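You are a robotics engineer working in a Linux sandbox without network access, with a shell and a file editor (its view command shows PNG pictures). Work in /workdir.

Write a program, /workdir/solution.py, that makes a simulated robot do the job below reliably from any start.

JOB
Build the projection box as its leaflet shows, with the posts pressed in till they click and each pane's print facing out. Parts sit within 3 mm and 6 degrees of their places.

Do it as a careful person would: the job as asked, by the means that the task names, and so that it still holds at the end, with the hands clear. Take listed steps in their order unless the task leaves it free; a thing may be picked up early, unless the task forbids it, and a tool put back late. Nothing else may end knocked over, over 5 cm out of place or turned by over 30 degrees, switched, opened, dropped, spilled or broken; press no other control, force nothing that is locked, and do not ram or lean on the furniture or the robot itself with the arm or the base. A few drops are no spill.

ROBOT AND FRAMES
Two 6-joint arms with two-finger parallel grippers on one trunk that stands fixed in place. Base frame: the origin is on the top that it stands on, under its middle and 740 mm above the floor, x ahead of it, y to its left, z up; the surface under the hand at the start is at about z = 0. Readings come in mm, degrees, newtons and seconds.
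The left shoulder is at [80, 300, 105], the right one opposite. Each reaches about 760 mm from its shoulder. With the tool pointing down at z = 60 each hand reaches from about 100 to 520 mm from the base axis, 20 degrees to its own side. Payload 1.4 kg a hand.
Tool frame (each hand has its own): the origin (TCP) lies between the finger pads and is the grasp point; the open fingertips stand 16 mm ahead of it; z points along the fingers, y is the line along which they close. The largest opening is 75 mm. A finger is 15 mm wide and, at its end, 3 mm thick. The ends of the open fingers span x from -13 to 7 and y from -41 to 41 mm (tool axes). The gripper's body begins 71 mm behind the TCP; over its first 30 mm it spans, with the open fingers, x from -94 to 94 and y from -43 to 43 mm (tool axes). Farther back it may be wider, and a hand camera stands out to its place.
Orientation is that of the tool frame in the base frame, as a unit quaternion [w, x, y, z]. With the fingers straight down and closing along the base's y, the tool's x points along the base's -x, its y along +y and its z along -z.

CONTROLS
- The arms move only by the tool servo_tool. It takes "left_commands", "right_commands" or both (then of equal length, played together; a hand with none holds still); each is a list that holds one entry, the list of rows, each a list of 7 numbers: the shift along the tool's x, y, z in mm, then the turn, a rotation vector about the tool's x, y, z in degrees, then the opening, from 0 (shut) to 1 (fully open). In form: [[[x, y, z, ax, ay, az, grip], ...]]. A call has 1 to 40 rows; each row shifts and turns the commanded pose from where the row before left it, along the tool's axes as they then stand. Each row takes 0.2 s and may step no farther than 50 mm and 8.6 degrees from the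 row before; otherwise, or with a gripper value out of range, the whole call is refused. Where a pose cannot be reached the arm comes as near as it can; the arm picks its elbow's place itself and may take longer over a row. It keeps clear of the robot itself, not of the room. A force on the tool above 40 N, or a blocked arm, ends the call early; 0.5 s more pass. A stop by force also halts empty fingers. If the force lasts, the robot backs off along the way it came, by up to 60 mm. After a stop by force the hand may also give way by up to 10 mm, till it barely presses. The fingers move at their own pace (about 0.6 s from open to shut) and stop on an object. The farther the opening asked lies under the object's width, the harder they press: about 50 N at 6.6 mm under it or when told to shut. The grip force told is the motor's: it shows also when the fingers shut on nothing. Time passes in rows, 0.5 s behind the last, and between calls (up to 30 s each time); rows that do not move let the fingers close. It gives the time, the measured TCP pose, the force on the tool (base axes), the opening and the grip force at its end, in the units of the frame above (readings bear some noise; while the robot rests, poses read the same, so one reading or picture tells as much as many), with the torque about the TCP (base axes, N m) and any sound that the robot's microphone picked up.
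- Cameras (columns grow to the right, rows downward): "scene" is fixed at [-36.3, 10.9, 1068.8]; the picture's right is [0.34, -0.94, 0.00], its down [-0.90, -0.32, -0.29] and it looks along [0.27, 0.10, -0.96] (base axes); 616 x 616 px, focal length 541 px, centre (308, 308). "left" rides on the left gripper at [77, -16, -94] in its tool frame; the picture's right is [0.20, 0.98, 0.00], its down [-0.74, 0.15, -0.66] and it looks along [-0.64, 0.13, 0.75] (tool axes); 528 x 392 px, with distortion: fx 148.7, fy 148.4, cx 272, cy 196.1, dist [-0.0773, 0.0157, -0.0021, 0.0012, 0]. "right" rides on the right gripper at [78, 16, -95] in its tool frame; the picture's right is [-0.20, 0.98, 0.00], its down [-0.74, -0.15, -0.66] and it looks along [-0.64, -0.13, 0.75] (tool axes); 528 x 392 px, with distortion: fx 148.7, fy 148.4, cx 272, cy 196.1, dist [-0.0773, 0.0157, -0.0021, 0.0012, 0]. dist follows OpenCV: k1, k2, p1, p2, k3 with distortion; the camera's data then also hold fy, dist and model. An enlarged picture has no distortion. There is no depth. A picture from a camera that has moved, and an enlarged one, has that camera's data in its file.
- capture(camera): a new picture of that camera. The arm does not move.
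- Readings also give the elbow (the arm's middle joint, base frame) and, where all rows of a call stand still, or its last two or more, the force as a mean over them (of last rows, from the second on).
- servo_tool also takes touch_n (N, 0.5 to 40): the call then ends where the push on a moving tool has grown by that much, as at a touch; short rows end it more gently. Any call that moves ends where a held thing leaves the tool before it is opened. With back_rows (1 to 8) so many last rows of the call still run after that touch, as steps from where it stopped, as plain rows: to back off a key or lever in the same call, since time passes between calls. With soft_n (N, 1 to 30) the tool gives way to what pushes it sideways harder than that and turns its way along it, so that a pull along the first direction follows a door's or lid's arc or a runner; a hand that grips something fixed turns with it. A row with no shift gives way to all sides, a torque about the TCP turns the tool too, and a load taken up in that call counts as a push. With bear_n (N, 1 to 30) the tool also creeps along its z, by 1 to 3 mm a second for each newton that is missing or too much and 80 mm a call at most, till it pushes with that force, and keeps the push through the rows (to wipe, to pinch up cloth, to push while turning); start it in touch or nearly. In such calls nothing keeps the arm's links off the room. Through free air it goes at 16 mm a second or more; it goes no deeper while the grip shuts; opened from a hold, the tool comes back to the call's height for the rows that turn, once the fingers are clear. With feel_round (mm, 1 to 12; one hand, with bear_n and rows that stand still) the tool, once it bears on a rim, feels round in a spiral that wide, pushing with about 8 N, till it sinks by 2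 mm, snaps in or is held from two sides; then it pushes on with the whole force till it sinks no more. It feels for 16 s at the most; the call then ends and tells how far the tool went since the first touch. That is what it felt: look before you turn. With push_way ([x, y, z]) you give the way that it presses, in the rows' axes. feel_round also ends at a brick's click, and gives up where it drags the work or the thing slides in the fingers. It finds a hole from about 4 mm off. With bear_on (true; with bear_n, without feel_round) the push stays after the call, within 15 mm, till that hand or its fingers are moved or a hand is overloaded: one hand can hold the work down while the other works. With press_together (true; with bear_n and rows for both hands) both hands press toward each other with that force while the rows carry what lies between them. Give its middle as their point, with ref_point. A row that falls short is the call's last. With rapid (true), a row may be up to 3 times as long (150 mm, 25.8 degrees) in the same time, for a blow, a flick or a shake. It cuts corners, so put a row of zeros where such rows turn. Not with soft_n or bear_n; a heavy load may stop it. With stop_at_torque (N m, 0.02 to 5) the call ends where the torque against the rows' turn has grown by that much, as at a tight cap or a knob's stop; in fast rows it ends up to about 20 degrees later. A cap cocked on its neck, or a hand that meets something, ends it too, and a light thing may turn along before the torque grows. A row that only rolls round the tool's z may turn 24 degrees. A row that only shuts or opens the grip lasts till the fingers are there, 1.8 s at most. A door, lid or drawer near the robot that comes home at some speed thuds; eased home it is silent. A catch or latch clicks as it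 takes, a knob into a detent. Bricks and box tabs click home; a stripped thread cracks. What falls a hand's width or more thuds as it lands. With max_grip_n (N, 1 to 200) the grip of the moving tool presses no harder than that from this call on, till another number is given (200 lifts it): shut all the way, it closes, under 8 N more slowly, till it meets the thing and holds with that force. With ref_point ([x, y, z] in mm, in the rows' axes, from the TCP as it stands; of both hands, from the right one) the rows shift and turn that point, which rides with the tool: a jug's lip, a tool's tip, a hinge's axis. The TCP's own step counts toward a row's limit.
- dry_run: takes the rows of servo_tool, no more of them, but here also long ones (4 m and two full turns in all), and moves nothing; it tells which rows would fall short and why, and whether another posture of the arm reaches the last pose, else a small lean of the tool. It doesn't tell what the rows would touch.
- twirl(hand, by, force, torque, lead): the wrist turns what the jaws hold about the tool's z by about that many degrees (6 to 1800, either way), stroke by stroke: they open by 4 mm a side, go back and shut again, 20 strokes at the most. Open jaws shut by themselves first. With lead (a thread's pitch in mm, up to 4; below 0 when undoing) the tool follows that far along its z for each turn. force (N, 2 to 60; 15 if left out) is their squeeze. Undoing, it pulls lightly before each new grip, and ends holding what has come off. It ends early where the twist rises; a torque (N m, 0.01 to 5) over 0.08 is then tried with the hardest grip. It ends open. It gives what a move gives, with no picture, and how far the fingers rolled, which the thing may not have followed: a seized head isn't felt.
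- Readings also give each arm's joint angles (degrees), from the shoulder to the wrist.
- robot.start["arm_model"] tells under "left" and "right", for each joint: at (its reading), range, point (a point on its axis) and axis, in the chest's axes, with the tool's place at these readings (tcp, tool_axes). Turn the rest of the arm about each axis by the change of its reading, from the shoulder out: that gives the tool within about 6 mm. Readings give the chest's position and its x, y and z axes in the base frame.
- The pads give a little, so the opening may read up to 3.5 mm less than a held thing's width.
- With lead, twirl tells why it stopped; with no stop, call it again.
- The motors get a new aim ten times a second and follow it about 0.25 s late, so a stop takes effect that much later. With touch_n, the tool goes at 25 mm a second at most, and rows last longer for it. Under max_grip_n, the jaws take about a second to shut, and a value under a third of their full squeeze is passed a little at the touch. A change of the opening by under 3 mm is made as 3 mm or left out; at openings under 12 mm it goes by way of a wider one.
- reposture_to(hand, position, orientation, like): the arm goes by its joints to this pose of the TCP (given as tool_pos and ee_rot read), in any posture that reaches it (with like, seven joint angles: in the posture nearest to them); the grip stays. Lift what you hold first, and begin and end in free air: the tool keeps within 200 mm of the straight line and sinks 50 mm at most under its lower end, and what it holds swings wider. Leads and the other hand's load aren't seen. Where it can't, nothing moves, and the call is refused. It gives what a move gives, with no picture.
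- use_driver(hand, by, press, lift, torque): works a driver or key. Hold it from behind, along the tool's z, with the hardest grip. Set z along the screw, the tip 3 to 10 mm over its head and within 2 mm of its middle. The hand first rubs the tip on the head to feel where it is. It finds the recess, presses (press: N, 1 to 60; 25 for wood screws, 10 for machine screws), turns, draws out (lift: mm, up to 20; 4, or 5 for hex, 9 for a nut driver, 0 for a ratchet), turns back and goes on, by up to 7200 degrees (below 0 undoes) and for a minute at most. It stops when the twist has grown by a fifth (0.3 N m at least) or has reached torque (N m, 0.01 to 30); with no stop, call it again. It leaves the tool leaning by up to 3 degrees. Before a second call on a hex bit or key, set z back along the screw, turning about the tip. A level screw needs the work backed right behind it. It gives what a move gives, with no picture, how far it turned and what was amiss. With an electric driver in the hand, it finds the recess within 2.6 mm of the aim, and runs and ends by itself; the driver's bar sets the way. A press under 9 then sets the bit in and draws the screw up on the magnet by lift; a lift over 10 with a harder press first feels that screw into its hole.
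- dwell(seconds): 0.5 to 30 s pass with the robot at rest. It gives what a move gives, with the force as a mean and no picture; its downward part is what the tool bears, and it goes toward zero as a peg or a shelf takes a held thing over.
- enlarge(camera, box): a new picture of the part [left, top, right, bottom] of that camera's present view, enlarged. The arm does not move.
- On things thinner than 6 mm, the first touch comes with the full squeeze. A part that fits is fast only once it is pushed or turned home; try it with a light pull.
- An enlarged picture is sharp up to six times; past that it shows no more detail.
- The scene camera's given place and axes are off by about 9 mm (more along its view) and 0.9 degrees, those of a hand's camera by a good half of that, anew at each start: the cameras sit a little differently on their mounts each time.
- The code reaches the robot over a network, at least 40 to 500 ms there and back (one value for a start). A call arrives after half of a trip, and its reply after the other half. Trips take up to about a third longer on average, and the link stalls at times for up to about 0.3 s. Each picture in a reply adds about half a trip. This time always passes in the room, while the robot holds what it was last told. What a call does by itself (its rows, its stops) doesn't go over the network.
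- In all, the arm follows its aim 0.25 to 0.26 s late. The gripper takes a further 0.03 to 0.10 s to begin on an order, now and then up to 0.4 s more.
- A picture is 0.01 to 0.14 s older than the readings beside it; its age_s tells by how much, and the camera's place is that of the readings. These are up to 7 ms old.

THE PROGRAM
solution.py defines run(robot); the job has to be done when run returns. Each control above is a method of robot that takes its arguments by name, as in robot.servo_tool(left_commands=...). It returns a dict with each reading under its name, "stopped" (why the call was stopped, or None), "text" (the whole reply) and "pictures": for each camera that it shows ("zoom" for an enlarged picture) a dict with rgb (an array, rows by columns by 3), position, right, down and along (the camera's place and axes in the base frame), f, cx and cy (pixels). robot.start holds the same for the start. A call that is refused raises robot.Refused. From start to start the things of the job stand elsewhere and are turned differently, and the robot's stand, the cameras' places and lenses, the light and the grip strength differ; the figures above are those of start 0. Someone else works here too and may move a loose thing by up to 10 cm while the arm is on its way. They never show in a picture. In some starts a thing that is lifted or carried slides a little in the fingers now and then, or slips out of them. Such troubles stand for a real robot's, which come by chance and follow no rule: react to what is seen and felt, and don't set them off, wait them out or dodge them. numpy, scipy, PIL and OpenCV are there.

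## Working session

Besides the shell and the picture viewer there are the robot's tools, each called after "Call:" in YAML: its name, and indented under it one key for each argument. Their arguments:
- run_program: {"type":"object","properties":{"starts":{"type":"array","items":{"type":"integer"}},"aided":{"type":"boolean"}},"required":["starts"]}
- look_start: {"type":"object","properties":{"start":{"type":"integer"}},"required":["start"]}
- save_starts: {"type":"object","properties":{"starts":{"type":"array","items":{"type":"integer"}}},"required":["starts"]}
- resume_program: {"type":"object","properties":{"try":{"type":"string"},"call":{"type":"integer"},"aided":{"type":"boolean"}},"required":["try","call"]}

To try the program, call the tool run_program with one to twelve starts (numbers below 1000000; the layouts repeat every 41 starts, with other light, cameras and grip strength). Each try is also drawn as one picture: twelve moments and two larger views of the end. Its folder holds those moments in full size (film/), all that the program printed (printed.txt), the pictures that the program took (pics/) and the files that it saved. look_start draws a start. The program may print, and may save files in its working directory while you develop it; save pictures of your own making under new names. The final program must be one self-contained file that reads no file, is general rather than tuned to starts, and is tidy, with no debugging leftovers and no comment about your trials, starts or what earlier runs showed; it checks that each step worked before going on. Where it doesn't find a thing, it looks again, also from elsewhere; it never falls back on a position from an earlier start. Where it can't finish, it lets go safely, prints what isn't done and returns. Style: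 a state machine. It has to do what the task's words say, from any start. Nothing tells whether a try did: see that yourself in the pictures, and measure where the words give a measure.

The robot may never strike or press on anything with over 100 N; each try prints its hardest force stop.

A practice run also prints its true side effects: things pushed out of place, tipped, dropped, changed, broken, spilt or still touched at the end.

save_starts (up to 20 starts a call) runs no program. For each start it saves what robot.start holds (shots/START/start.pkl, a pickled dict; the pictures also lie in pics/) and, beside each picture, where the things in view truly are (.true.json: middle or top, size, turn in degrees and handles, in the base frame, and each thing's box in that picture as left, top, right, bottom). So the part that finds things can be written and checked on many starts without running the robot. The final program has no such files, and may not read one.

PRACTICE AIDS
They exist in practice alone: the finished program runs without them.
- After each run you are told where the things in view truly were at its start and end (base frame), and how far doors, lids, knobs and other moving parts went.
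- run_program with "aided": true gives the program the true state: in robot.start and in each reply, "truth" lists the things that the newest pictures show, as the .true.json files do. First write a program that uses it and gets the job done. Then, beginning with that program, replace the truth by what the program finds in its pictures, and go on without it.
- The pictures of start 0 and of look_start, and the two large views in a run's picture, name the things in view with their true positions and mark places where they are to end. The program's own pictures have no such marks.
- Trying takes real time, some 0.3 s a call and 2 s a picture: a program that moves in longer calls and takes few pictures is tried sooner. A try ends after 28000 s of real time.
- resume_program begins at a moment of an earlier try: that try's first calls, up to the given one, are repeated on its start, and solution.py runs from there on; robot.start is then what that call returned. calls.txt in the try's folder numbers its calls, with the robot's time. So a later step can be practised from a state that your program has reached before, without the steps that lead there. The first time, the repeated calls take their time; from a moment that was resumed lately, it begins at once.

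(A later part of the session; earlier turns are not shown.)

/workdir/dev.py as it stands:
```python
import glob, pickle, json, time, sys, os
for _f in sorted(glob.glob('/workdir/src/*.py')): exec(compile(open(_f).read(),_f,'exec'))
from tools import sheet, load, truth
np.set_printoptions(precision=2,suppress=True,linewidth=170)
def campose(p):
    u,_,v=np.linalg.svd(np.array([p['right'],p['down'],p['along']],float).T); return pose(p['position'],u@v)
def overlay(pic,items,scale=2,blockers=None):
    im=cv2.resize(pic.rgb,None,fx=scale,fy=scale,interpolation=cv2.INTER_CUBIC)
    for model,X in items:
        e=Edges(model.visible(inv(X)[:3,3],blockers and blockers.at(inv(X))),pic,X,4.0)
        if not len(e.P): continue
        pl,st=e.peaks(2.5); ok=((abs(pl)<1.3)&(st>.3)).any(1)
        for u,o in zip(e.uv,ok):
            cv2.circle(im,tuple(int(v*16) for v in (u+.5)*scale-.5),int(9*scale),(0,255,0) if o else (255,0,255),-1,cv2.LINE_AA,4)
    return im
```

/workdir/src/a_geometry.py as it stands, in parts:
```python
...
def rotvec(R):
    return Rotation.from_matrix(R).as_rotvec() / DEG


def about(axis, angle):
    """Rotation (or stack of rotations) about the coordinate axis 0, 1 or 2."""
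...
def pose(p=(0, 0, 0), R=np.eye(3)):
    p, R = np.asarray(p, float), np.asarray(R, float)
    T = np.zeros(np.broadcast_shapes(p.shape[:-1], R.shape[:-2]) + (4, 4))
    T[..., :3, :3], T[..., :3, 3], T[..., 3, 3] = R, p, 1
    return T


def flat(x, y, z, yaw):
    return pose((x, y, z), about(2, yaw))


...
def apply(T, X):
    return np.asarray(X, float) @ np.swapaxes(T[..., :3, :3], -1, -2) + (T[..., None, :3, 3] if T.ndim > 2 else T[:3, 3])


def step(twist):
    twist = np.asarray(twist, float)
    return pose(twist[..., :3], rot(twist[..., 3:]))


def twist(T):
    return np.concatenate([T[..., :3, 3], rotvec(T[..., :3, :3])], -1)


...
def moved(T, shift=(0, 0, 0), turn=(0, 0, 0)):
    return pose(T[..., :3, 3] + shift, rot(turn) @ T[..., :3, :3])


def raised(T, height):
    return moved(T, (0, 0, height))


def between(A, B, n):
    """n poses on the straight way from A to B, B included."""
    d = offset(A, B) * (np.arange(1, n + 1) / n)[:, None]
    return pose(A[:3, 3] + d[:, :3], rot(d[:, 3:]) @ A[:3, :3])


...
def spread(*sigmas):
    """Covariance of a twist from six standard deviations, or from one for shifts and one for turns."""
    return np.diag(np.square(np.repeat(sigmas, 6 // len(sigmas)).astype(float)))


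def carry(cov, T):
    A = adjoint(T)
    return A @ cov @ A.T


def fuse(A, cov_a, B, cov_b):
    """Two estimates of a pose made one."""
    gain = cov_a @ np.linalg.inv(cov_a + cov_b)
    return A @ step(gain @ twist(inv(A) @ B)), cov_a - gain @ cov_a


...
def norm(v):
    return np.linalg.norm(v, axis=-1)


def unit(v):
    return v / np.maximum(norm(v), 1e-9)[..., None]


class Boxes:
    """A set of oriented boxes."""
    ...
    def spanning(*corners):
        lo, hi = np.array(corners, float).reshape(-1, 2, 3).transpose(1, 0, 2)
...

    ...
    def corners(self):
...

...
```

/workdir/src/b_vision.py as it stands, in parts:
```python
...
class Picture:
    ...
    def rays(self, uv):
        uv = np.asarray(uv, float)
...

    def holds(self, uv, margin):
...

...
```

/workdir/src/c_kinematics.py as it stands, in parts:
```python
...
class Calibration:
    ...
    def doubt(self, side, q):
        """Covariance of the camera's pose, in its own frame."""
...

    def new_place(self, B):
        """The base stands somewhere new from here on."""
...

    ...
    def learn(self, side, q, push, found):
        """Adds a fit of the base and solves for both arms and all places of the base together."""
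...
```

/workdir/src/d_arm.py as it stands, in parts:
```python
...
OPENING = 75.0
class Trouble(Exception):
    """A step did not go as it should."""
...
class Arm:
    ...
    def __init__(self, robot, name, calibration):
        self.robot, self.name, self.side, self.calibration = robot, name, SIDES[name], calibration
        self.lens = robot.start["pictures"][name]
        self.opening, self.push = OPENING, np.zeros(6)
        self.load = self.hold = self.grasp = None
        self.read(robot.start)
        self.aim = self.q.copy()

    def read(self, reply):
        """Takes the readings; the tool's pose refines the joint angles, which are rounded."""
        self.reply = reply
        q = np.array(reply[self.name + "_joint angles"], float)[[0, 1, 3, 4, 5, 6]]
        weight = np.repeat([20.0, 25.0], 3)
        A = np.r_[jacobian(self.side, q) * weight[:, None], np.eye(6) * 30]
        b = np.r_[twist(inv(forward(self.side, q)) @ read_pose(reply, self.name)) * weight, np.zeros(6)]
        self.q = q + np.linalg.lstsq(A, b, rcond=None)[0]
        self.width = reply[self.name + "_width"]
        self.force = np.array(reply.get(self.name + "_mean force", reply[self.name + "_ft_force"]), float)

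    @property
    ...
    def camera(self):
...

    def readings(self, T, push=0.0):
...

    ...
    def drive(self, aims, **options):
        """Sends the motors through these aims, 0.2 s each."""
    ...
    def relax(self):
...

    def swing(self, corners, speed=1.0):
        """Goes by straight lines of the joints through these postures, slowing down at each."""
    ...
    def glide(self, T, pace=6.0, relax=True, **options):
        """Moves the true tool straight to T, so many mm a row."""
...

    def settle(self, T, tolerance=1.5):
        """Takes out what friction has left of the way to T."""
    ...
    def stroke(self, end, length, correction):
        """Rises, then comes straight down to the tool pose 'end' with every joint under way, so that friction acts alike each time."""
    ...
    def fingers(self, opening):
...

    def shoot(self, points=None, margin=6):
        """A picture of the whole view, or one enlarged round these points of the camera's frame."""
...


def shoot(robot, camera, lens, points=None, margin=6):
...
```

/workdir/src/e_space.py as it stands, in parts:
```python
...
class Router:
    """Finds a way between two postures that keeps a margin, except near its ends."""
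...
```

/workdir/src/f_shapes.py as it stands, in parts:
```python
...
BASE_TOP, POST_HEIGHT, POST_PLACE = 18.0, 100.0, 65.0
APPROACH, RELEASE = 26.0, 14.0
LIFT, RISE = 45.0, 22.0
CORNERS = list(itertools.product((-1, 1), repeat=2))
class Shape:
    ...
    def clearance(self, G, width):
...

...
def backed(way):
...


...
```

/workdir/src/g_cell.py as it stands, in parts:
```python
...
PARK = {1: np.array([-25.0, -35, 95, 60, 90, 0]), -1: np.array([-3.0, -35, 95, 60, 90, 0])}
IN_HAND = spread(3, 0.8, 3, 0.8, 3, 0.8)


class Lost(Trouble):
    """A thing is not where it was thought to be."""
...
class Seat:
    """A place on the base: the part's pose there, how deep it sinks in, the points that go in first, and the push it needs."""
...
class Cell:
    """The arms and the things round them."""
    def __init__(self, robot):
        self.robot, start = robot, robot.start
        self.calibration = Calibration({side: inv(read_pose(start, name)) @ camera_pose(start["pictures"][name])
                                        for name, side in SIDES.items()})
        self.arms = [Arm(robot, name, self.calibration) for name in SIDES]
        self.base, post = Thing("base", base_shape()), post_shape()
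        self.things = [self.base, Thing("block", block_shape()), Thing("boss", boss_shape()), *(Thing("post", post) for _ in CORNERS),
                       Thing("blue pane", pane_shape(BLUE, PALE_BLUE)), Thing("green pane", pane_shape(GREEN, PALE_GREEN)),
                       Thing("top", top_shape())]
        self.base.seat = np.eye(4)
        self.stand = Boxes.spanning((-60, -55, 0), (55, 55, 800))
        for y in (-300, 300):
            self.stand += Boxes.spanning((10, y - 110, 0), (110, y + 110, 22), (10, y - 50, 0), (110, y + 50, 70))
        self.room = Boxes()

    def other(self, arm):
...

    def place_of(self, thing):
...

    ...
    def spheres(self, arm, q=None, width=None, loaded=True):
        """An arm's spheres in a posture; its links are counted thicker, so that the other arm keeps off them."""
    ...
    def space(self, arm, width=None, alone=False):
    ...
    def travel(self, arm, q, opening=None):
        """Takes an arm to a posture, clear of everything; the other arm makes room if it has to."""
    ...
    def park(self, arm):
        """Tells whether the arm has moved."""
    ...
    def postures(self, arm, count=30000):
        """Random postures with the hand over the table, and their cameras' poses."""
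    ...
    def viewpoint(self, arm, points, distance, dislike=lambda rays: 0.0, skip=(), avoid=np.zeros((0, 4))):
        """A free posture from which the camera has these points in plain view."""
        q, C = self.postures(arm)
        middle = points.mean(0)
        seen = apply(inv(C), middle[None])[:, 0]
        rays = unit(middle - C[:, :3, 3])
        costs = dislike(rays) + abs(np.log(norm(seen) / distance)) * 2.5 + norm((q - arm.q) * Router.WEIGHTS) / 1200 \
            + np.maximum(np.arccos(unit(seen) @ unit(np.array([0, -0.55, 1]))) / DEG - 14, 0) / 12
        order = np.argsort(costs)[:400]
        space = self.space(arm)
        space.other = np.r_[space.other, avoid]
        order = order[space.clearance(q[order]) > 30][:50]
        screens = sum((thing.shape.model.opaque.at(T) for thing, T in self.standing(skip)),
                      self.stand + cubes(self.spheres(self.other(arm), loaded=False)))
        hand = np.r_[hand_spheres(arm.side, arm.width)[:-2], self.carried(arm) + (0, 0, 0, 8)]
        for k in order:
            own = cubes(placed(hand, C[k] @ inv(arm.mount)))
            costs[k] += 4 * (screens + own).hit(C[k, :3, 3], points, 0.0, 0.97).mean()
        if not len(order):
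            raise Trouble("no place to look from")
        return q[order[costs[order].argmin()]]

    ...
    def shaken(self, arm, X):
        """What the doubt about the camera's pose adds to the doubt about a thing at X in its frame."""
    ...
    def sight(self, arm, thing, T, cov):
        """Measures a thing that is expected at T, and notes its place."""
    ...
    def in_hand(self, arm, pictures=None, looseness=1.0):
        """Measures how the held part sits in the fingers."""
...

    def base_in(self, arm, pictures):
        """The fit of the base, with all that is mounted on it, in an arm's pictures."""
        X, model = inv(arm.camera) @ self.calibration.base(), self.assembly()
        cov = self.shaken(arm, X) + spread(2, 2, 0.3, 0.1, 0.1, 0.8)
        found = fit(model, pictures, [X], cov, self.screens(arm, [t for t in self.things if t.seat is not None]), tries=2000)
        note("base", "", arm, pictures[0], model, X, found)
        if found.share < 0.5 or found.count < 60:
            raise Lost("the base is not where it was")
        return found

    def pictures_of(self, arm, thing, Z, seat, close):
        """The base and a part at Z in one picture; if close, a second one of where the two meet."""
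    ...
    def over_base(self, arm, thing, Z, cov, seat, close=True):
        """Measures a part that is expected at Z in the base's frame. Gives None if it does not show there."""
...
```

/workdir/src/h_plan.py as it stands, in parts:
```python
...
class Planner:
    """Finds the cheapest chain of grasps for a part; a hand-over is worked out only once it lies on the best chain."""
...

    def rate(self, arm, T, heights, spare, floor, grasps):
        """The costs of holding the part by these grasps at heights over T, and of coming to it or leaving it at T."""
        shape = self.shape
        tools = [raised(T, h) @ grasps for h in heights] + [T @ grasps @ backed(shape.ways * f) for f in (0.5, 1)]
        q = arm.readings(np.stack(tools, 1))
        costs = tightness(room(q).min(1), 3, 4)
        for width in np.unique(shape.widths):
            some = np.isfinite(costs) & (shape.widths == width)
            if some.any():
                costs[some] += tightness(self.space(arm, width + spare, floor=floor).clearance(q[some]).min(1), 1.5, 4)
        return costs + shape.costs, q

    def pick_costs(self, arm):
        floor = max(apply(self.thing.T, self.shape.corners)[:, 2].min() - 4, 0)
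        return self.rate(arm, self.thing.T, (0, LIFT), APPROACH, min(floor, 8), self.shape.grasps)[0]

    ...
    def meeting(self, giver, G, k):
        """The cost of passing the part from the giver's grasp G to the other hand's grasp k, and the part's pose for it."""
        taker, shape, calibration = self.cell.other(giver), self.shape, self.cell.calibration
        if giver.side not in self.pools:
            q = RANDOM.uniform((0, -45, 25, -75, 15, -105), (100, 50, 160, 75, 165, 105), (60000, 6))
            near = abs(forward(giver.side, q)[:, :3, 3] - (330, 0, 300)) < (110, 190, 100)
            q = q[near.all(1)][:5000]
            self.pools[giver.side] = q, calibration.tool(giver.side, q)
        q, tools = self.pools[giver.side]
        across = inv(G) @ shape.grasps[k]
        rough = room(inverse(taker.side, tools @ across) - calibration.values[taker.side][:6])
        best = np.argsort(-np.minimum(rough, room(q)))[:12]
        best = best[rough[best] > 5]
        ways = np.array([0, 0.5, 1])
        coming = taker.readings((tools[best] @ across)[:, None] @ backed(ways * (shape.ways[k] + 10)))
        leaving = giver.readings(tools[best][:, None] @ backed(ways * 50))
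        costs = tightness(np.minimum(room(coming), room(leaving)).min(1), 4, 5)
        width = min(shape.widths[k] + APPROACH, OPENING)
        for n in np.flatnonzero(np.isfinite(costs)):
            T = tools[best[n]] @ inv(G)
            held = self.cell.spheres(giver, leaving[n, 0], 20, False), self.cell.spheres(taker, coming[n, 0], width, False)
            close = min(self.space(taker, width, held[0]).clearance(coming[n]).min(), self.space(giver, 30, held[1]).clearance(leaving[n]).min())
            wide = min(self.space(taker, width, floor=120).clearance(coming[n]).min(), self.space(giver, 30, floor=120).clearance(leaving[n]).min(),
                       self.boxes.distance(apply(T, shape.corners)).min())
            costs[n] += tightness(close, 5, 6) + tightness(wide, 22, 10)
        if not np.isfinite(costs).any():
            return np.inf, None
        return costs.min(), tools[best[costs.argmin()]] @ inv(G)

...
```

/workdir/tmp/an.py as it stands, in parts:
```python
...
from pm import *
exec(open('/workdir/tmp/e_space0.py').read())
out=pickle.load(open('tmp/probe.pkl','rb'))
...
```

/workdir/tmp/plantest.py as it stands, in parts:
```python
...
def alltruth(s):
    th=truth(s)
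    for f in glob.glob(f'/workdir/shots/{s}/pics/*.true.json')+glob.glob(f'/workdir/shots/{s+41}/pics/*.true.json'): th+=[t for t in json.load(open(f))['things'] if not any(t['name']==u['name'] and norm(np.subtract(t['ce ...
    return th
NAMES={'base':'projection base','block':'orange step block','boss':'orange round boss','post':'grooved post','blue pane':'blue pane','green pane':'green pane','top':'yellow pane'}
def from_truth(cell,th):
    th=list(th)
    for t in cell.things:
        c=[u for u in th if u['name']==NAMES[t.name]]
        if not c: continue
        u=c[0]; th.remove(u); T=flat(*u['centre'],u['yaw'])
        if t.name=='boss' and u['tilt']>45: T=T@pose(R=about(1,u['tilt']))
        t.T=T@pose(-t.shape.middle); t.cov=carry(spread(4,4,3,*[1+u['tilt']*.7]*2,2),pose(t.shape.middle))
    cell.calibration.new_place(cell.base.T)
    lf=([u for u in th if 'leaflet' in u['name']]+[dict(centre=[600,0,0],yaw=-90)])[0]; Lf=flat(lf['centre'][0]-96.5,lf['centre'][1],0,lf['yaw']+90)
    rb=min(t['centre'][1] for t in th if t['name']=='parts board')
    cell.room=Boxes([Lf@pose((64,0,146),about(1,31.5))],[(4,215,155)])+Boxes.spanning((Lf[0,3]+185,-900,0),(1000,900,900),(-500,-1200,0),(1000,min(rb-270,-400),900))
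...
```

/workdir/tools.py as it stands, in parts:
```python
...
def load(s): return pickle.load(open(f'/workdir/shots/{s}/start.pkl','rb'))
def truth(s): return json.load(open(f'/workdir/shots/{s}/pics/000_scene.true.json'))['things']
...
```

```bash
cd /workdir; sed -i '/^        note(/d' src/g_cell.py
python3 - <<'E'
import re
p='/workdir/src/h_plan.py'; s=open(p).read()
s=s.replace('''def rate(self, arm, T, heights, spare, floor, grasps):''','''def rate(self, arm, T, heights, spare, floor, grasps, farther=0.0):''')
s=s.replace("backed(shape.ways * f) for f in (0.5, 1)]","backed((shape.ways + farther) * f) for f in (0.5, 1)]")
s=s.replace("min(floor, 8), self.shape.grasps)[0]","min(floor, 8), self.shape.grasps, STAND_OFF)[0]")
s=s.replace("(shape.ways[k] + 10)","(shape.ways[k] + STAND_OFF)")
open(p,'w').write(s)
p='/workdir/src/f_shapes.py'; s=open(p).read()
s=s.replace("LIFT, RISE = 45.0, 22.0","LIFT, RISE, STAND_OFF = 45.0, 22.0, 10.0")
open(p,'w').write(s)
E
cat > src/i_hands.py <<'E'


# ----------------------------------------------------------------------------- taking and passing parts

def calibrate(cell, arm, count=6):
    """Looks at the base from the postures about which the arm's model is least sure."""
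    calibration, done = cell.calibration, 0
    for _ in range(2 * count):
        middle = apply(calibration.base(), BASE_TOP * EZ)
        q, C = cell.postures(arm)
        seen, eye = apply(inv(C), middle[None])[:, 0], C[:, :3, 3] - middle
        good = (unit(seen) @ VIEW > 0.85) & (eye[:, 2] > 0.55 * norm(eye)) & (norm(eye) > 190)
        q = q[good][np.argsort(np.maximum(norm(eye[good]), 360) + RANDOM.random(good.sum()))[:150]]
        q = q[cell.space(arm).clearance(q) > (45 if done else 70)][:16]
        if not len(q):
            continue
        gains = [np.linalg.slogdet(calibration.doubt(arm.side, v))[1] * (done > 0) - norm((v - arm.q) * Router.WEIGHTS) / 500 for v in q]
        try:
            cell.travel(arm, q[np.argmax(gains)])
            X = inv(arm.camera) @ calibration.base()
            found = cell.base_in(arm, [arm.shoot(apply(X, cell.base.shape.corners), 10 if done else 28)], 1.0 if done else 4.0)
        except Trouble:
            continue
        if found.share > 0.65:
            calibration.learn(arm.side, arm.q, arm.push, found)
            done += 1
        if done == count:
            break
    return done


def approach(cell, arm, thing, k):
    """Brings the open fingers up to a part and measures it from there; tells how far off it was."""
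    shape, T = thing.shape, cell.place_of(thing)
    cell.travel(arm, arm.readings(T @ shape.grasps[k] @ backed(shape.ways[k] + STAND_OFF)), min(shape.widths[k] + APPROACH, OPENING))
    cell.sight(arm, thing, T, thing.cov + carry(spread(2.5, 1.0), pose(shape.middle)))
    return twist(inv(T @ shape.grasps[k]) @ thing.T @ shape.grasps[k])


def grip(arm, thing, k):
    """Slides the fingers round a part that has just been measured, and shuts them."""
    shape = thing.shape
    goal = thing.T @ shape.grasps[k]
    arm.glide(goal @ backed(shape.ways[k]), 6, relax=False)
    arm.glide(goal @ backed(shape.ways[k] - 14), 5, relax=False)
    arm.settle(goal @ backed(shape.ways[k] - 14), 2.5)
    arm.glide(goal, 5, relax=False)
    arm.settle(goal)
    G = inv(thing.T) @ arm.tool
    arm.fingers(0.0)
    if not max(shape.widths[k] - 4.5, 1.0) < arm.width < shape.widths[k] + 3:
        arm.fingers(min(shape.widths[k] + APPROACH, OPENING))
        arm.glide(arm.tool @ backed(shape.ways[k]))
        raise Lost("the fingers did not get the " + thing.name)
    # The pads square the part; only what lies in their plane stays as it was before they shut.
    slip = twist(inv(shape.grasps[k]) @ G) * (1, 0, 1, 0, 1, 0)
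    arm.load, arm.grasp, arm.hold, arm.gripped = thing, k, inv(shape.grasps[k] @ step(slip)), arm.width


def let_go(arm, way=None):
    """Opens the fingers and backs them off the part."""
    thing, k = arm.load, arm.grasp
    thing.T, arm.load = arm.tool @ arm.hold, None
    arm.fingers(min(thing.shape.widths[k] + RELEASE, OPENING))
    arm.glide(arm.tool @ backed(way or thing.shape.ways[k]), 5)


def hand_over(cell, giver, k, T):
    """The other hand takes the part, which is held out to it at T, by grasp k."""
    thing, taker = giver.load, cell.other(giver)
    cell.travel(giver, giver.readings(T @ inv(giver.hold)))
    thing.cov = cell.in_hand(giver) + spread(2, 1)
    approach(cell, taker, thing, k)
    grip(taker, thing, k)
    let_go(giver, 50)
    cell.in_hand(taker)
E
cat > src/j_mount.py <<'E'


# ----------------------------------------------------------------------------- putting a part into its seat

HOVER, PECK = 8.0, 6.0


class Mounting:
    """One arm brings its part into a seat, guided by its own camera and by the other arm's."""

    def __init__(self, cell, arm, seat, turn):
        self.cell, self.arm, self.seat, self.turn, self.thing = cell, arm, seat, turn, arm.load
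        self.helper, self.correction, self.misses = None, np.zeros(6), 0
        # How the part sits in the hand, with the errors of the arm's model at this place taken into it.
        self.hold = arm.hold

    @property
    def Z(self):
        """The part's pose in the base's frame."""
        return inv(self.cell.calibration.base()) @ self.arm.tool @ self.hold

    def goal(self, height, shift=(0, 0, 0), turn=(0, 0, 0)):
        """The tool's pose with the part at this height over its seat."""
        return self.cell.calibration.base() @ moved(raised(self.seat.T, height), shift, turn) @ self.turn @ inv(self.hold)

    def gaps(self, Z):
        """How far the points that go in first are from their final places."""
        return apply(Z @ inv(self.turn), self.seat.entries) - apply(self.seat.T, self.seat.entries)

    def arrive(self):
        cell, arm = self.cell, self.arm
        cell.travel(arm, arm.readings(self.goal(self.seat.depth + RISE)))
        pictures = cell.pictures_of(arm, self.thing, self.Z, self.seat, False)
        base = cell.base_in(arm, pictures, 2.0)
        cell.in_hand(arm, pictures)
        cell.calibration.learn(arm.side, arm.q, arm.push, base)
        self.hold = inv(arm.tool) @ cell.calibration.base() @ inv(arm.mount @ base.X) @ arm.hold

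    def call_helper(self):
        """The other arm looks on from the side."""
        cell, seat, helper = self.cell, self.seat, self.cell.other(self.arm)
        B = cell.calibration.base()
        entries = apply(B @ raised(seat.T, seat.depth), seat.entries)
        points = np.r_[entries + 3 * EZ, entries + 3 * EZ, apply(B @ raised(seat.T, seat.depth + HOVER), self.thing.shape.corners[::2])]
        own = unit((entries.mean(0) - self.arm.camera[:3, 3]) * (1, 1, 0))
        face = (B @ seat.T)[:3, :3] @ self.thing.shape.face

        def dislike(rays):
            slope = np.arcsin(-rays[:, 2]) / DEG
            return 1.5 * (unit(rays * (1, 1, 0)) @ own) ** 2 + np.maximum(abs(slope - 33) - 10, 0) / 12 \
                + 6 * np.maximum(0.45 * norm(face) - abs(rays @ face), 0)

        swept = np.concatenate([cell.spheres(self.arm, self.arm.readings(self.goal(h))) for h in (0, seat.depth / 2)])
        cell.travel(helper, cell.viewpoint(helper, points, 200, dislike, [self.thing], np.nan_to_num(swept)))
        self.helper = helper

    def measure(self, looseness=1.0):
        """The part's pose in the base's frame as the cameras see it."""
        cov, results = carry(spread(2.0 * looseness, 1.2 * looseness), pose(self.thing.shape.middle)), []
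        for eye in filter(None, (self.arm, self.helper)):
            try:
                results.append(self.cell.over_base(eye, self.thing, self.Z, cov, self.seat))
            except Lost:
                continue
        results = [r for r in results if r is not None]
        if not results:
            raise Lost("the " + self.thing.name + " does not show over the base")
        return fuse(*results[0], *results[1])[0] if len(results) == 2 else results[0][0]

    def gauge(self):
        self.arm.relax()
        self.hold = inv(self.arm.tool) @ self.cell.calibration.base() @ self.measure()

    def rehearse(self, gain):
        """A stroke that ends short of the seat shows what friction and sag do to the arm here."""
        arm, end = self.arm, self.goal(self.seat.depth + HOVER)
        arm.stroke(end, 16, self.correction)
        self.correction = self.correction + gain * (arm.readings(end, arm.push) - arm.q)

    def peck(self):
        """Comes down on the seat; tells whether the part has found its way in."""
        arm = self.arm
        arm.stroke(self.goal(self.seat.depth - PECK), PECK + 14, self.correction)
        return self.gaps(self.Z)[:, 2].max() < self.seat.depth - 3.5

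    def lower(self, height):
        arm, now = self.arm, self.gaps(self.Z)[:, 2].mean()
        path = arm.readings(between(self.goal(now), self.goal(height), int(abs(now - height) / 4) + 1))
        lead = arm.aim - arm.readings(self.goal(self.seat.depth - PECK))
        arm.drive(np.r_[path, path[-1:]] + lead)

    def press(self):
        """Pushes the part home; tells whether it clicked."""
        point = (self.hold @ inv(self.turn))[:3, :3] @ self.seat.entries.mean(0) + self.hold[:3, 3]
        for force in self.seat.forces:
            self.arm.press(point, force)
            if self.arm.clicked:
                break
        self.arm.relax()
        return self.arm.clicked
E
python3 - <<'E'
p='/workdir/src/g_cell.py'; s=open(p).read()
s=s.replace("IN_HAND = spread(3, 0.8, 3, 0.8, 3, 0.8)","IN_HAND = spread(3, 0.8, 3, 0.8, 3, 0.8)\nVIEW = unit(np.array([0, -0.55, 1]))")
s=s.replace("unit(seen) @ unit(np.array([0, -0.55, 1]))","unit(seen) @ VIEW")
s=s.replace("def base_in(self, arm, pictures):","def base_in(self, arm, pictures, looseness=1.0):")
s=s.replace("self.shaken(arm, X) + spread(2, 2, 0.3, 0.1, 0.1, 0.8)","self.shaken(arm, X) + spread(2, 2, 0.3, 0.1, 0.1, 0.8) * looseness ** 2")
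open(p,'w').write(s)
p='/workdir/src/d_arm.py'; s=open(p).read()
s=s.replace("self.load = self.hold = self.grasp = None\n","self.load = self.hold = self.grasp = self.gripped = None\n        self.clicked = False\n")
s=s.replace("""        self.width = reply[self.name + "_width"]\n""","""        self.width = reply[self.name + "_width"]\n        self.clicked |= "click" in reply["text"]\n""")
open(p,'w').write(s)
E
cat tools.py; sed -n 1,12p runs/028_start2/calls.txt | cut -c1-250; tail -3 runs/028_start2/calls.txt | cut -c1-250; python3 -c "
from dev import *
print(load(0)['text'])"
```

```text
import pickle, json, numpy as np, cv2
def load(s): return pickle.load(open(f'/workdir/shots/{s}/start.pkl','rb'))
def truth(s): return json.load(open(f'/workdir/shots/{s}/pics/000_scene.true.json'))['things']
def sheet(ims, cols, out, size=None):
    ims=[cv2.resize(i,size,interpolation=cv2.INTER_AREA) if size else i for i in ims]
    h=max(i.shape[0] for i in ims); w=max(i.shape[1] for i in ims)
    rows=(len(ims)+cols-1)//cols
    S=np.zeros((rows*h,cols*w,3),np.uint8)
    for k,i in enumerate(ims): S[k//cols*h:k//cols*h+i.shape[0],k%cols*w:k%cols*w+i.shape[1]]=i
    cv2.imwrite(out,S[:,:,::-1])
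1 1.9 s servo_tool
2 4.4 s servo_tool
3 6.3 s servo_tool
4 9.0 s servo_tool
5 13.2 s servo_tool
6 13.4 s enlarge
7 19.9 s servo_tool
8 20.1 s enlarge
9 29.2 s servo_tool
10 29.4 s enlarge
11 36.9 s servo_tool
12 37.1 s enlarge
76 215.9 s servo_tool
77 219.4 s servo_tool
78 222.9 s servo_tool
t: 0.0
left_tool_pos: [393.6, 293.9, 122.2]
left_ee_rot: [-0.008, -0.002, 1.0, -0.007]
left_ft_force: [-0.1, 0.1, 0.6]
left_wrist_torque: [0.04, -0.01, -0.03]
left_width: 75.0
left_finger_force: 0.1
left_joint angles: [0.5, 24.6, 0.0, 75.4, 80.9, 89.2, 0.7]
left_elbow: [190.0, 299.0, 344.8]
right_tool_pos: [397.7, -293.8, 125.5]
right_ee_rot: [-0.004, 0.002, 1.0, 0.005]
right_ft_force: [-0.2, 0.9, 0.6]
right_wrist_torque: [0.02, -0.06, -0.03]
right_width: 75.0
right_finger_force: 0.1
right_joint angles: [0.6, 25.2, 0.0, 73.7, 81.7, 89.4, 0.8]
right_elbow: [192.9, -299.2, 344.0]
chest position: [0.0, -0.0, 105.0]
chest axes: [[1.0, 0.0, 0.0], [0.0, 1.0, 0.0], [0.0, 0.0, 1.0]]
```

```bash
cd /workdir; cat > src/m_job.py <<'E'


# ----------------------------------------------------------------------------- the job

def leaflet_steps():
    """The seats in the leaflet's order; those of one step may be filled in any order."""
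    ends = [(-59, 0, 0), (59, 0, 0)]
    return [[Seat("block", flat(0, 0, BASE_TOP, 0), 12, [(20, -12, 0), (20, 12, 0)])],
            [Seat("boss", flat(-16, 0, BASE_TOP + 22, 0), 18, [(0, 0, -18)])],
            [Seat("post", flat(POST_PLACE * x, POST_PLACE * y, BASE_TOP, 0), 12, [(0, 0, -12)], (8, 16, 24, 32), True) for x, y in CORNERS],
            [Seat("blue pane", flat(0, -POST_PLACE, BASE_TOP, 0), POST_HEIGHT, ends),
             Seat("green pane", flat(POST_PLACE, 0, BASE_TOP, 90), POST_HEIGHT, ends)],
            [Seat("top", flat(0, 0, BASE_TOP + POST_HEIGHT, 0), 12, [(POST_PLACE * x, POST_PLACE * y, 0) for x, y in CORNERS])]]


class Job:
    """The state machine. Each state is a method that returns the next state's name."""

    def __init__(self, robot):
        self.cell, self.steps = Cell(robot), leaflet_steps()
        self.plan = self.mounting = None

    @property
    def holder(self):
        return next((arm for arm in self.cell.arms if arm.load), None)

    def start(self):
        for arm in self.cell.arms:
            arm.glide(moved(arm.tool, (0, 0, 80), (0, -30, 0)), 20)
            arm.swing(PARK[arm.side])
        return "survey"

    def survey(self):
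        return "calibrate"

    def calibrate(self):
        for arm in self.cell.arms:
            calibrate(self.cell, arm)
            self.cell.park(arm)
        return "choose"

    def choose(self):
        seats = next(filter(None, ([seat for seat in step if seat.thing is None] for step in self.steps)), None)
        if seats is None:
            return "finish"
        seat = max(seats, key=lambda s: apply(self.cell.calibration.base(), s.T[:3, 3])[0])
        self.plan = None
        for thing in self.cell.things:
            if thing.name == seat.name and thing.seat is None:
                self.plan = Planner(self.cell, thing).plan(seat, self.plan.cost if self.plan else np.inf) or self.plan
        if self.plan is None:
            raise Trouble("no way to bring the " + seat.name + " to its place")
        return "pick"

    def pick(self):
        cell, thing, (arm, k) = self.cell, self.plan.thing, self.plan.holds[0]
        cell.park(cell.other(arm))
        approach(cell, arm, thing, k)
        grip(arm, thing, k)
        arm.glide(raised(arm.tool, LIFT), 5)
        cell.in_hand(arm)
        return "carry"

    def carry(self):
        arm, plan = self.holder, self.plan
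        self.plan = plan = Planner(self.cell, plan.thing).plan(plan.seat)
        if plan.meetings:
            hand_over(self.cell, arm, plan.holds[1][1], plan.meetings[0])
            return "carry"
        self.mounting = Mounting(self.cell, arm, plan.seat, plan.turn)
        self.mounting.arrive()
        self.mounting.call_helper()
        return "align"

    def align(self):
        self.mounting.rehearse(1.0)
        self.mounting.gauge()
        self.mounting.rehearse(0.6)
        return "insert"

    def insert(self):
        if not self.mounting.peck():
            self.mounting.misses += 1
            if self.mounting.misses > 3:
                raise Trouble("missed")
            return "align"
        self.mounting.lower(0.0)
        return "press"

    def press(self):
        self.mounting.arm.clicked = False
        self.mounting.press()
        self.mounting.measure()
        return "release"

    def release(self):
        m = self.mounting
        let_go(m.arm)
        m.thing.seat, m.seat.thing = m.seat.T @ m.turn, m.thing
        return "choose"

    def finish(self):
        for arm in self.cell.arms:
            self.cell.park(arm)
        return None
E
cat > devrun.py <<'E'
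import dev, inspect, traceback, io, re
from dev import *
sys.path.insert(0,'/workdir/tmp')
CFG=json.load(open('/workdir/tmp/cfg.json'))
HERE=os.path.basename(os.getcwd())
NAMES={'base':'projection base','block':'orange step block','boss':'orange round boss','post':'grooved post','blue pane':'blue pane','green pane':'green pane','top':'yellow pane'}
LOGF=open('log.txt','w')
class Proxy:
    def __init__(s,robot,n): s.robot,s.n,s.start,s.Refused,s.last,s.truth=robot,n,robot.start,robot.Refused,robot.start,robot.start.get('truth',[])
    def __getattr__(s,name):
        f=getattr(s.robot,name)
        def call(**k):
            s.n+=1; r=f(**k); s.last=r
            if r.get('pictures') and r.get('truth'): s.truth=r['truth']
            extra=[l for l in r['text'].split('\n') if not re.match(r'(t:|left_|right_|chest|truth)',l)]
            if name=='servo_tool' and extra: log('   text',extra)
            return r
        return call
R=None
def log(*a):
    print('%3d %6.1f'%(R.n,R.last.get('t',0)),*a,file=LOGF,flush=True)
_fit=dev.fit; NF=[0]
def fit_logged(model,pictures,priors,cov,blockers=None,**k):
    t0=time.time(); f=_fit(model,pictures,priors,cov,blockers,**k); fr=inspect.stack()[1]; loc=fr.frame.f_locals
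    if CFG.get('quiet') and fr.function in CFG['quiet']: return f
    NF[0]+=1; who=getattr(loc.get('arm'),'name','?')[0]; what=getattr(loc.get('thing'),'name','') if fr.function!='base_in' else ''
    log('  fit%03d'%NF[0],fr.function,who,what,'share %.2f n %d'%(f.share,f.count),'moved',twist(inv(priors[0])@f.X).round(1),'d %d'%norm(f.X[:3,3]),'%.1fs'%(time.time()-t0))
    os.makedirs('fits',exist_ok=True)
    cv2.imwrite('fits/%03d.jpg'%NF[0],np.hstack([cv2.resize(overlay(p,[(model,f.X)],1.5,blockers),(792,588)) for p in pictures])[:,:,::-1])
    pickle.dump((model,[(p.f,p.centre,p.rgb) for p in pictures],priors,cov,blockers,k,f.X),open('fits/%03d.pkl'%NF[0],'wb')) if CFG.get('dump') else None
    return f
dev.fit=fit_logged
def wrap_after(cls,name,say):
    old=getattr(cls,name)
    def new(self,*a,**k):
        r=old(self,*a,**k); log('  '+name,*say(self,r,*a)); return r
    setattr(cls,name,new)
def mstate(m): return ('gaps',m.gaps(m.Z).mean(0).round(1),'rot',rotvec(m.Z[:3,:3]@(m.seat.T@m.turn)[:3,:3].T).round(1),'F',m.arm.force.round(0),'w',m.arm.width)
for n in ('arrive','gauge','rehearse','peck','lower','press'):
    if hasattr(Mounting,n): wrap_after(Mounting,n,lambda m,r,*a:(r if r is not None else '',)+mstate(m))
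def zs(Z,seat): return (Z[:3,3]-seat.T[:3,3]).round(1), rotvec(Z[:3,:3]@seat.T[:3,:3].T).round(1)
wrap_after(Cell,'over_base',lambda c,r,arm,thing,Z,cov,seat,*a:(arm.name,)+((*zs(r[0],seat),'sig',np.sqrt(np.diag(r[1])).round(1)) if r else ('None',)))
wrap_after(Arm,'fingers',lambda a,r,o:(a.name,o,a.width,a.force.round(0)))
wrap_after(Arm,'press',lambda a,r,p,f:(a.name,f,apply(a.tool,p).round(1),a.force.round(0),a.clicked))
wrap_after(Planner,'plan',lambda P,p,*a:(P.thing.name,p and ([(x.name[0],int(k)) for x,k in p.holds],round(float(p.cost),1))))
def alltruth(s):
    th=truth(s)
    for f in glob.glob(f'/workdir/shots/{s}/pics/*.true.json')+glob.glob(f'/workdir/shots/{s+41}/pics/*.true.json'): th+=[t for t in json.load(open(f))['things'] if not any(t['name']==u['name'] and norm(np.subtract(t['centre'],u['centre']))<10 for u in th)]
    return th
def from_truth(cell,th):
    th=list(th)
    for t in cell.things:
        c=[u for u in th if u['name']==NAMES[t.name]]
        if not c: continue
        u=c[0]; th.remove(u); T=flat(*u['centre'],u['yaw'])
        if t.name=='boss' and u['tilt']>45: T=T@pose(R=about(1,u['tilt']))
        t.T=T@pose(-t.shape.middle); t.cov=carry(spread(4,4,3,*[1+u['tilt']*.7]*2,2),pose(t.shape.middle))
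    cell.base.T[2,3]=0; cell.calibration.new_place(cell.base.T)
    lf=([u for u in th if 'leaflet' in u['name']]+[dict(centre=[600,0,0],yaw=-90)])[0]; Lf=flat(lf['centre'][0]-96.5,lf['centre'][1],0,lf['yaw']+90)
    rb=min(t['centre'][1] for t in th if t['name']=='parts board')
    cell.room=Boxes([Lf@pose((64,0,146),about(1,31.5))],[(4,215,155)])+Boxes.spanning((Lf[0,3]+185,-900,0),(1000,900,900),(-500,-1200,0),(1000,min(rb-270,-400),900))
class Pk(pickle.Pickler):
    def persistent_id(s,o): return 'robot' if isinstance(o,Proxy) else None
class Upk(pickle.Unpickler):
    def persistent_load(s,i): return R
def run(robot):
    global R
    res=CFG.get('resume'); R=Proxy(robot,int(res.split('/')[-1].split('_')[0]) if res else 0)
    start=int(HERE.split('start')[1])
    if res:
        job,state=Upk(open('/workdir/runs/'+res,'rb')).load()
        for a in job.cell.arms:
            if 'left_tool_pos' in robot.start: a.read(robot.start)
        exec(CFG.get('patch',''),globals(),dict(job=job,cell=job.cell)); state=CFG.get('state',state)
    else:
        job,state=Job(R),'start'
        if CFG.get('truth'): from_truth(job.cell,alltruth(start%41)); Job.survey=lambda s:'calibrate'
    os.makedirs('ck',exist_ok=True); counts={}; t0=time.time()
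    while state:
        counts[state]=counts.get(state,0)+1
        Pk(open('ck/%d_%s.pkl'%(R.n,state),'wb')).dump((job,state))
        log('STATE',state,'(real %d s)'%(time.time()-t0))
        if CFG.get('stop',{}).get(state)==counts[state]: break
        try: state=job.step(state) if hasattr(job,'step') and not CFG.get('raw') else getattr(job,state)()
        except Exception: log(traceback.format_exc()); print(traceback.format_exc()[-300:]); break
E
cat > solution.py <<'E'
import sys; sys.path.insert(0,'/workdir')
from devrun import run
E
echo '{"truth":1,"stop":{"choose":3},"dump":1}' > tmp/cfg.json; python3 -c "import dev"
```

```text
(no output)
```

Call:
run_program:
  starts: [2]
  aided: true

```text
start 2: the program ran to its end; ended at 258 s after 114 calls; force stops 0; side effects: views boss is still touched; picture: runs/029_start2/film.png
truly, at the start (base frame, mm): projection base middle [281.0, 103.0, 15.0], turned 101.0 degrees; orange step block middle [197.0, 561.0, 35.0], turned 108.0 degrees; orange round boss middle [203.0, 419.0, 28.0], turned -135.0 degrees; blue pane middle [298.0, -206.0, 57.0], turned -101.0 degrees; green pane middle [381.0, -223.0, 57.0], turned -101.0 degrees; yellow pane middle [425.0, 476.0, 25.0], turned 126.0 degrees; grooved post middle [227.0, -110.0, 70.0], turned -101.0 degrees; grooved post middle [215.0, -169.0, 70.0], turned -101.0 degrees; grooved post middle [203.0, -228.0, 70.0], turned -101.0 degrees; grooved post middle [191.0, -287.0, 70.0], turned -101.0 degrees; parts board middle [322.0, -221.0, 14.0], turned -101.0 degrees; parts board middle [356.0, 425.0, 13.0], turned -90.0 degrees; projection box leaflet middle [626.0, 110.0, 133.0], turned -90.0 degrees
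truly, at the end (base frame, mm): projection base middle [281.0, 103.0, 15.0], turned 101.0 degrees; orange step block middle [281.0, 103.0, 45.0], turned 102.0 degrees; orange round boss middle [289.0, 99.0, 90.0], turned 67.0 degrees; blue pane middle [298.0, -206.0, 57.0], turned -101.0 degrees; green pane middle [381.0, -223.0, 57.0], turned -101.0 degrees; yellow pane middle [425.0, 476.0, 25.0], turned 126.0 degrees; grooved post middle [227.0, -110.0, 70.0], turned -101.0 degrees; grooved post middle [215.0, -169.0, 70.0], turned -101.0 degrees; grooved post middle [203.0, -228.0, 70.0], turned -101.0 degrees; parts board middle [322.0, -221.0, 14.0], turned -101.0 degrees; projection box leaflet middle [626.0, 110.0, 133.0], turned -90.0 degrees; parts board middle [356.0, 425.0, 13.0], turned -90.0 degrees
.cell.calibration.base() @ self.measure()
                                                                    ~~~~~~~~~~~~^^
  File "/workdir/src/j_mount.py", line 67, in measure
    raise Lost("the " + self.thing.name + " does not show over the base")
dev.Lost: the boss does not show over the base
```

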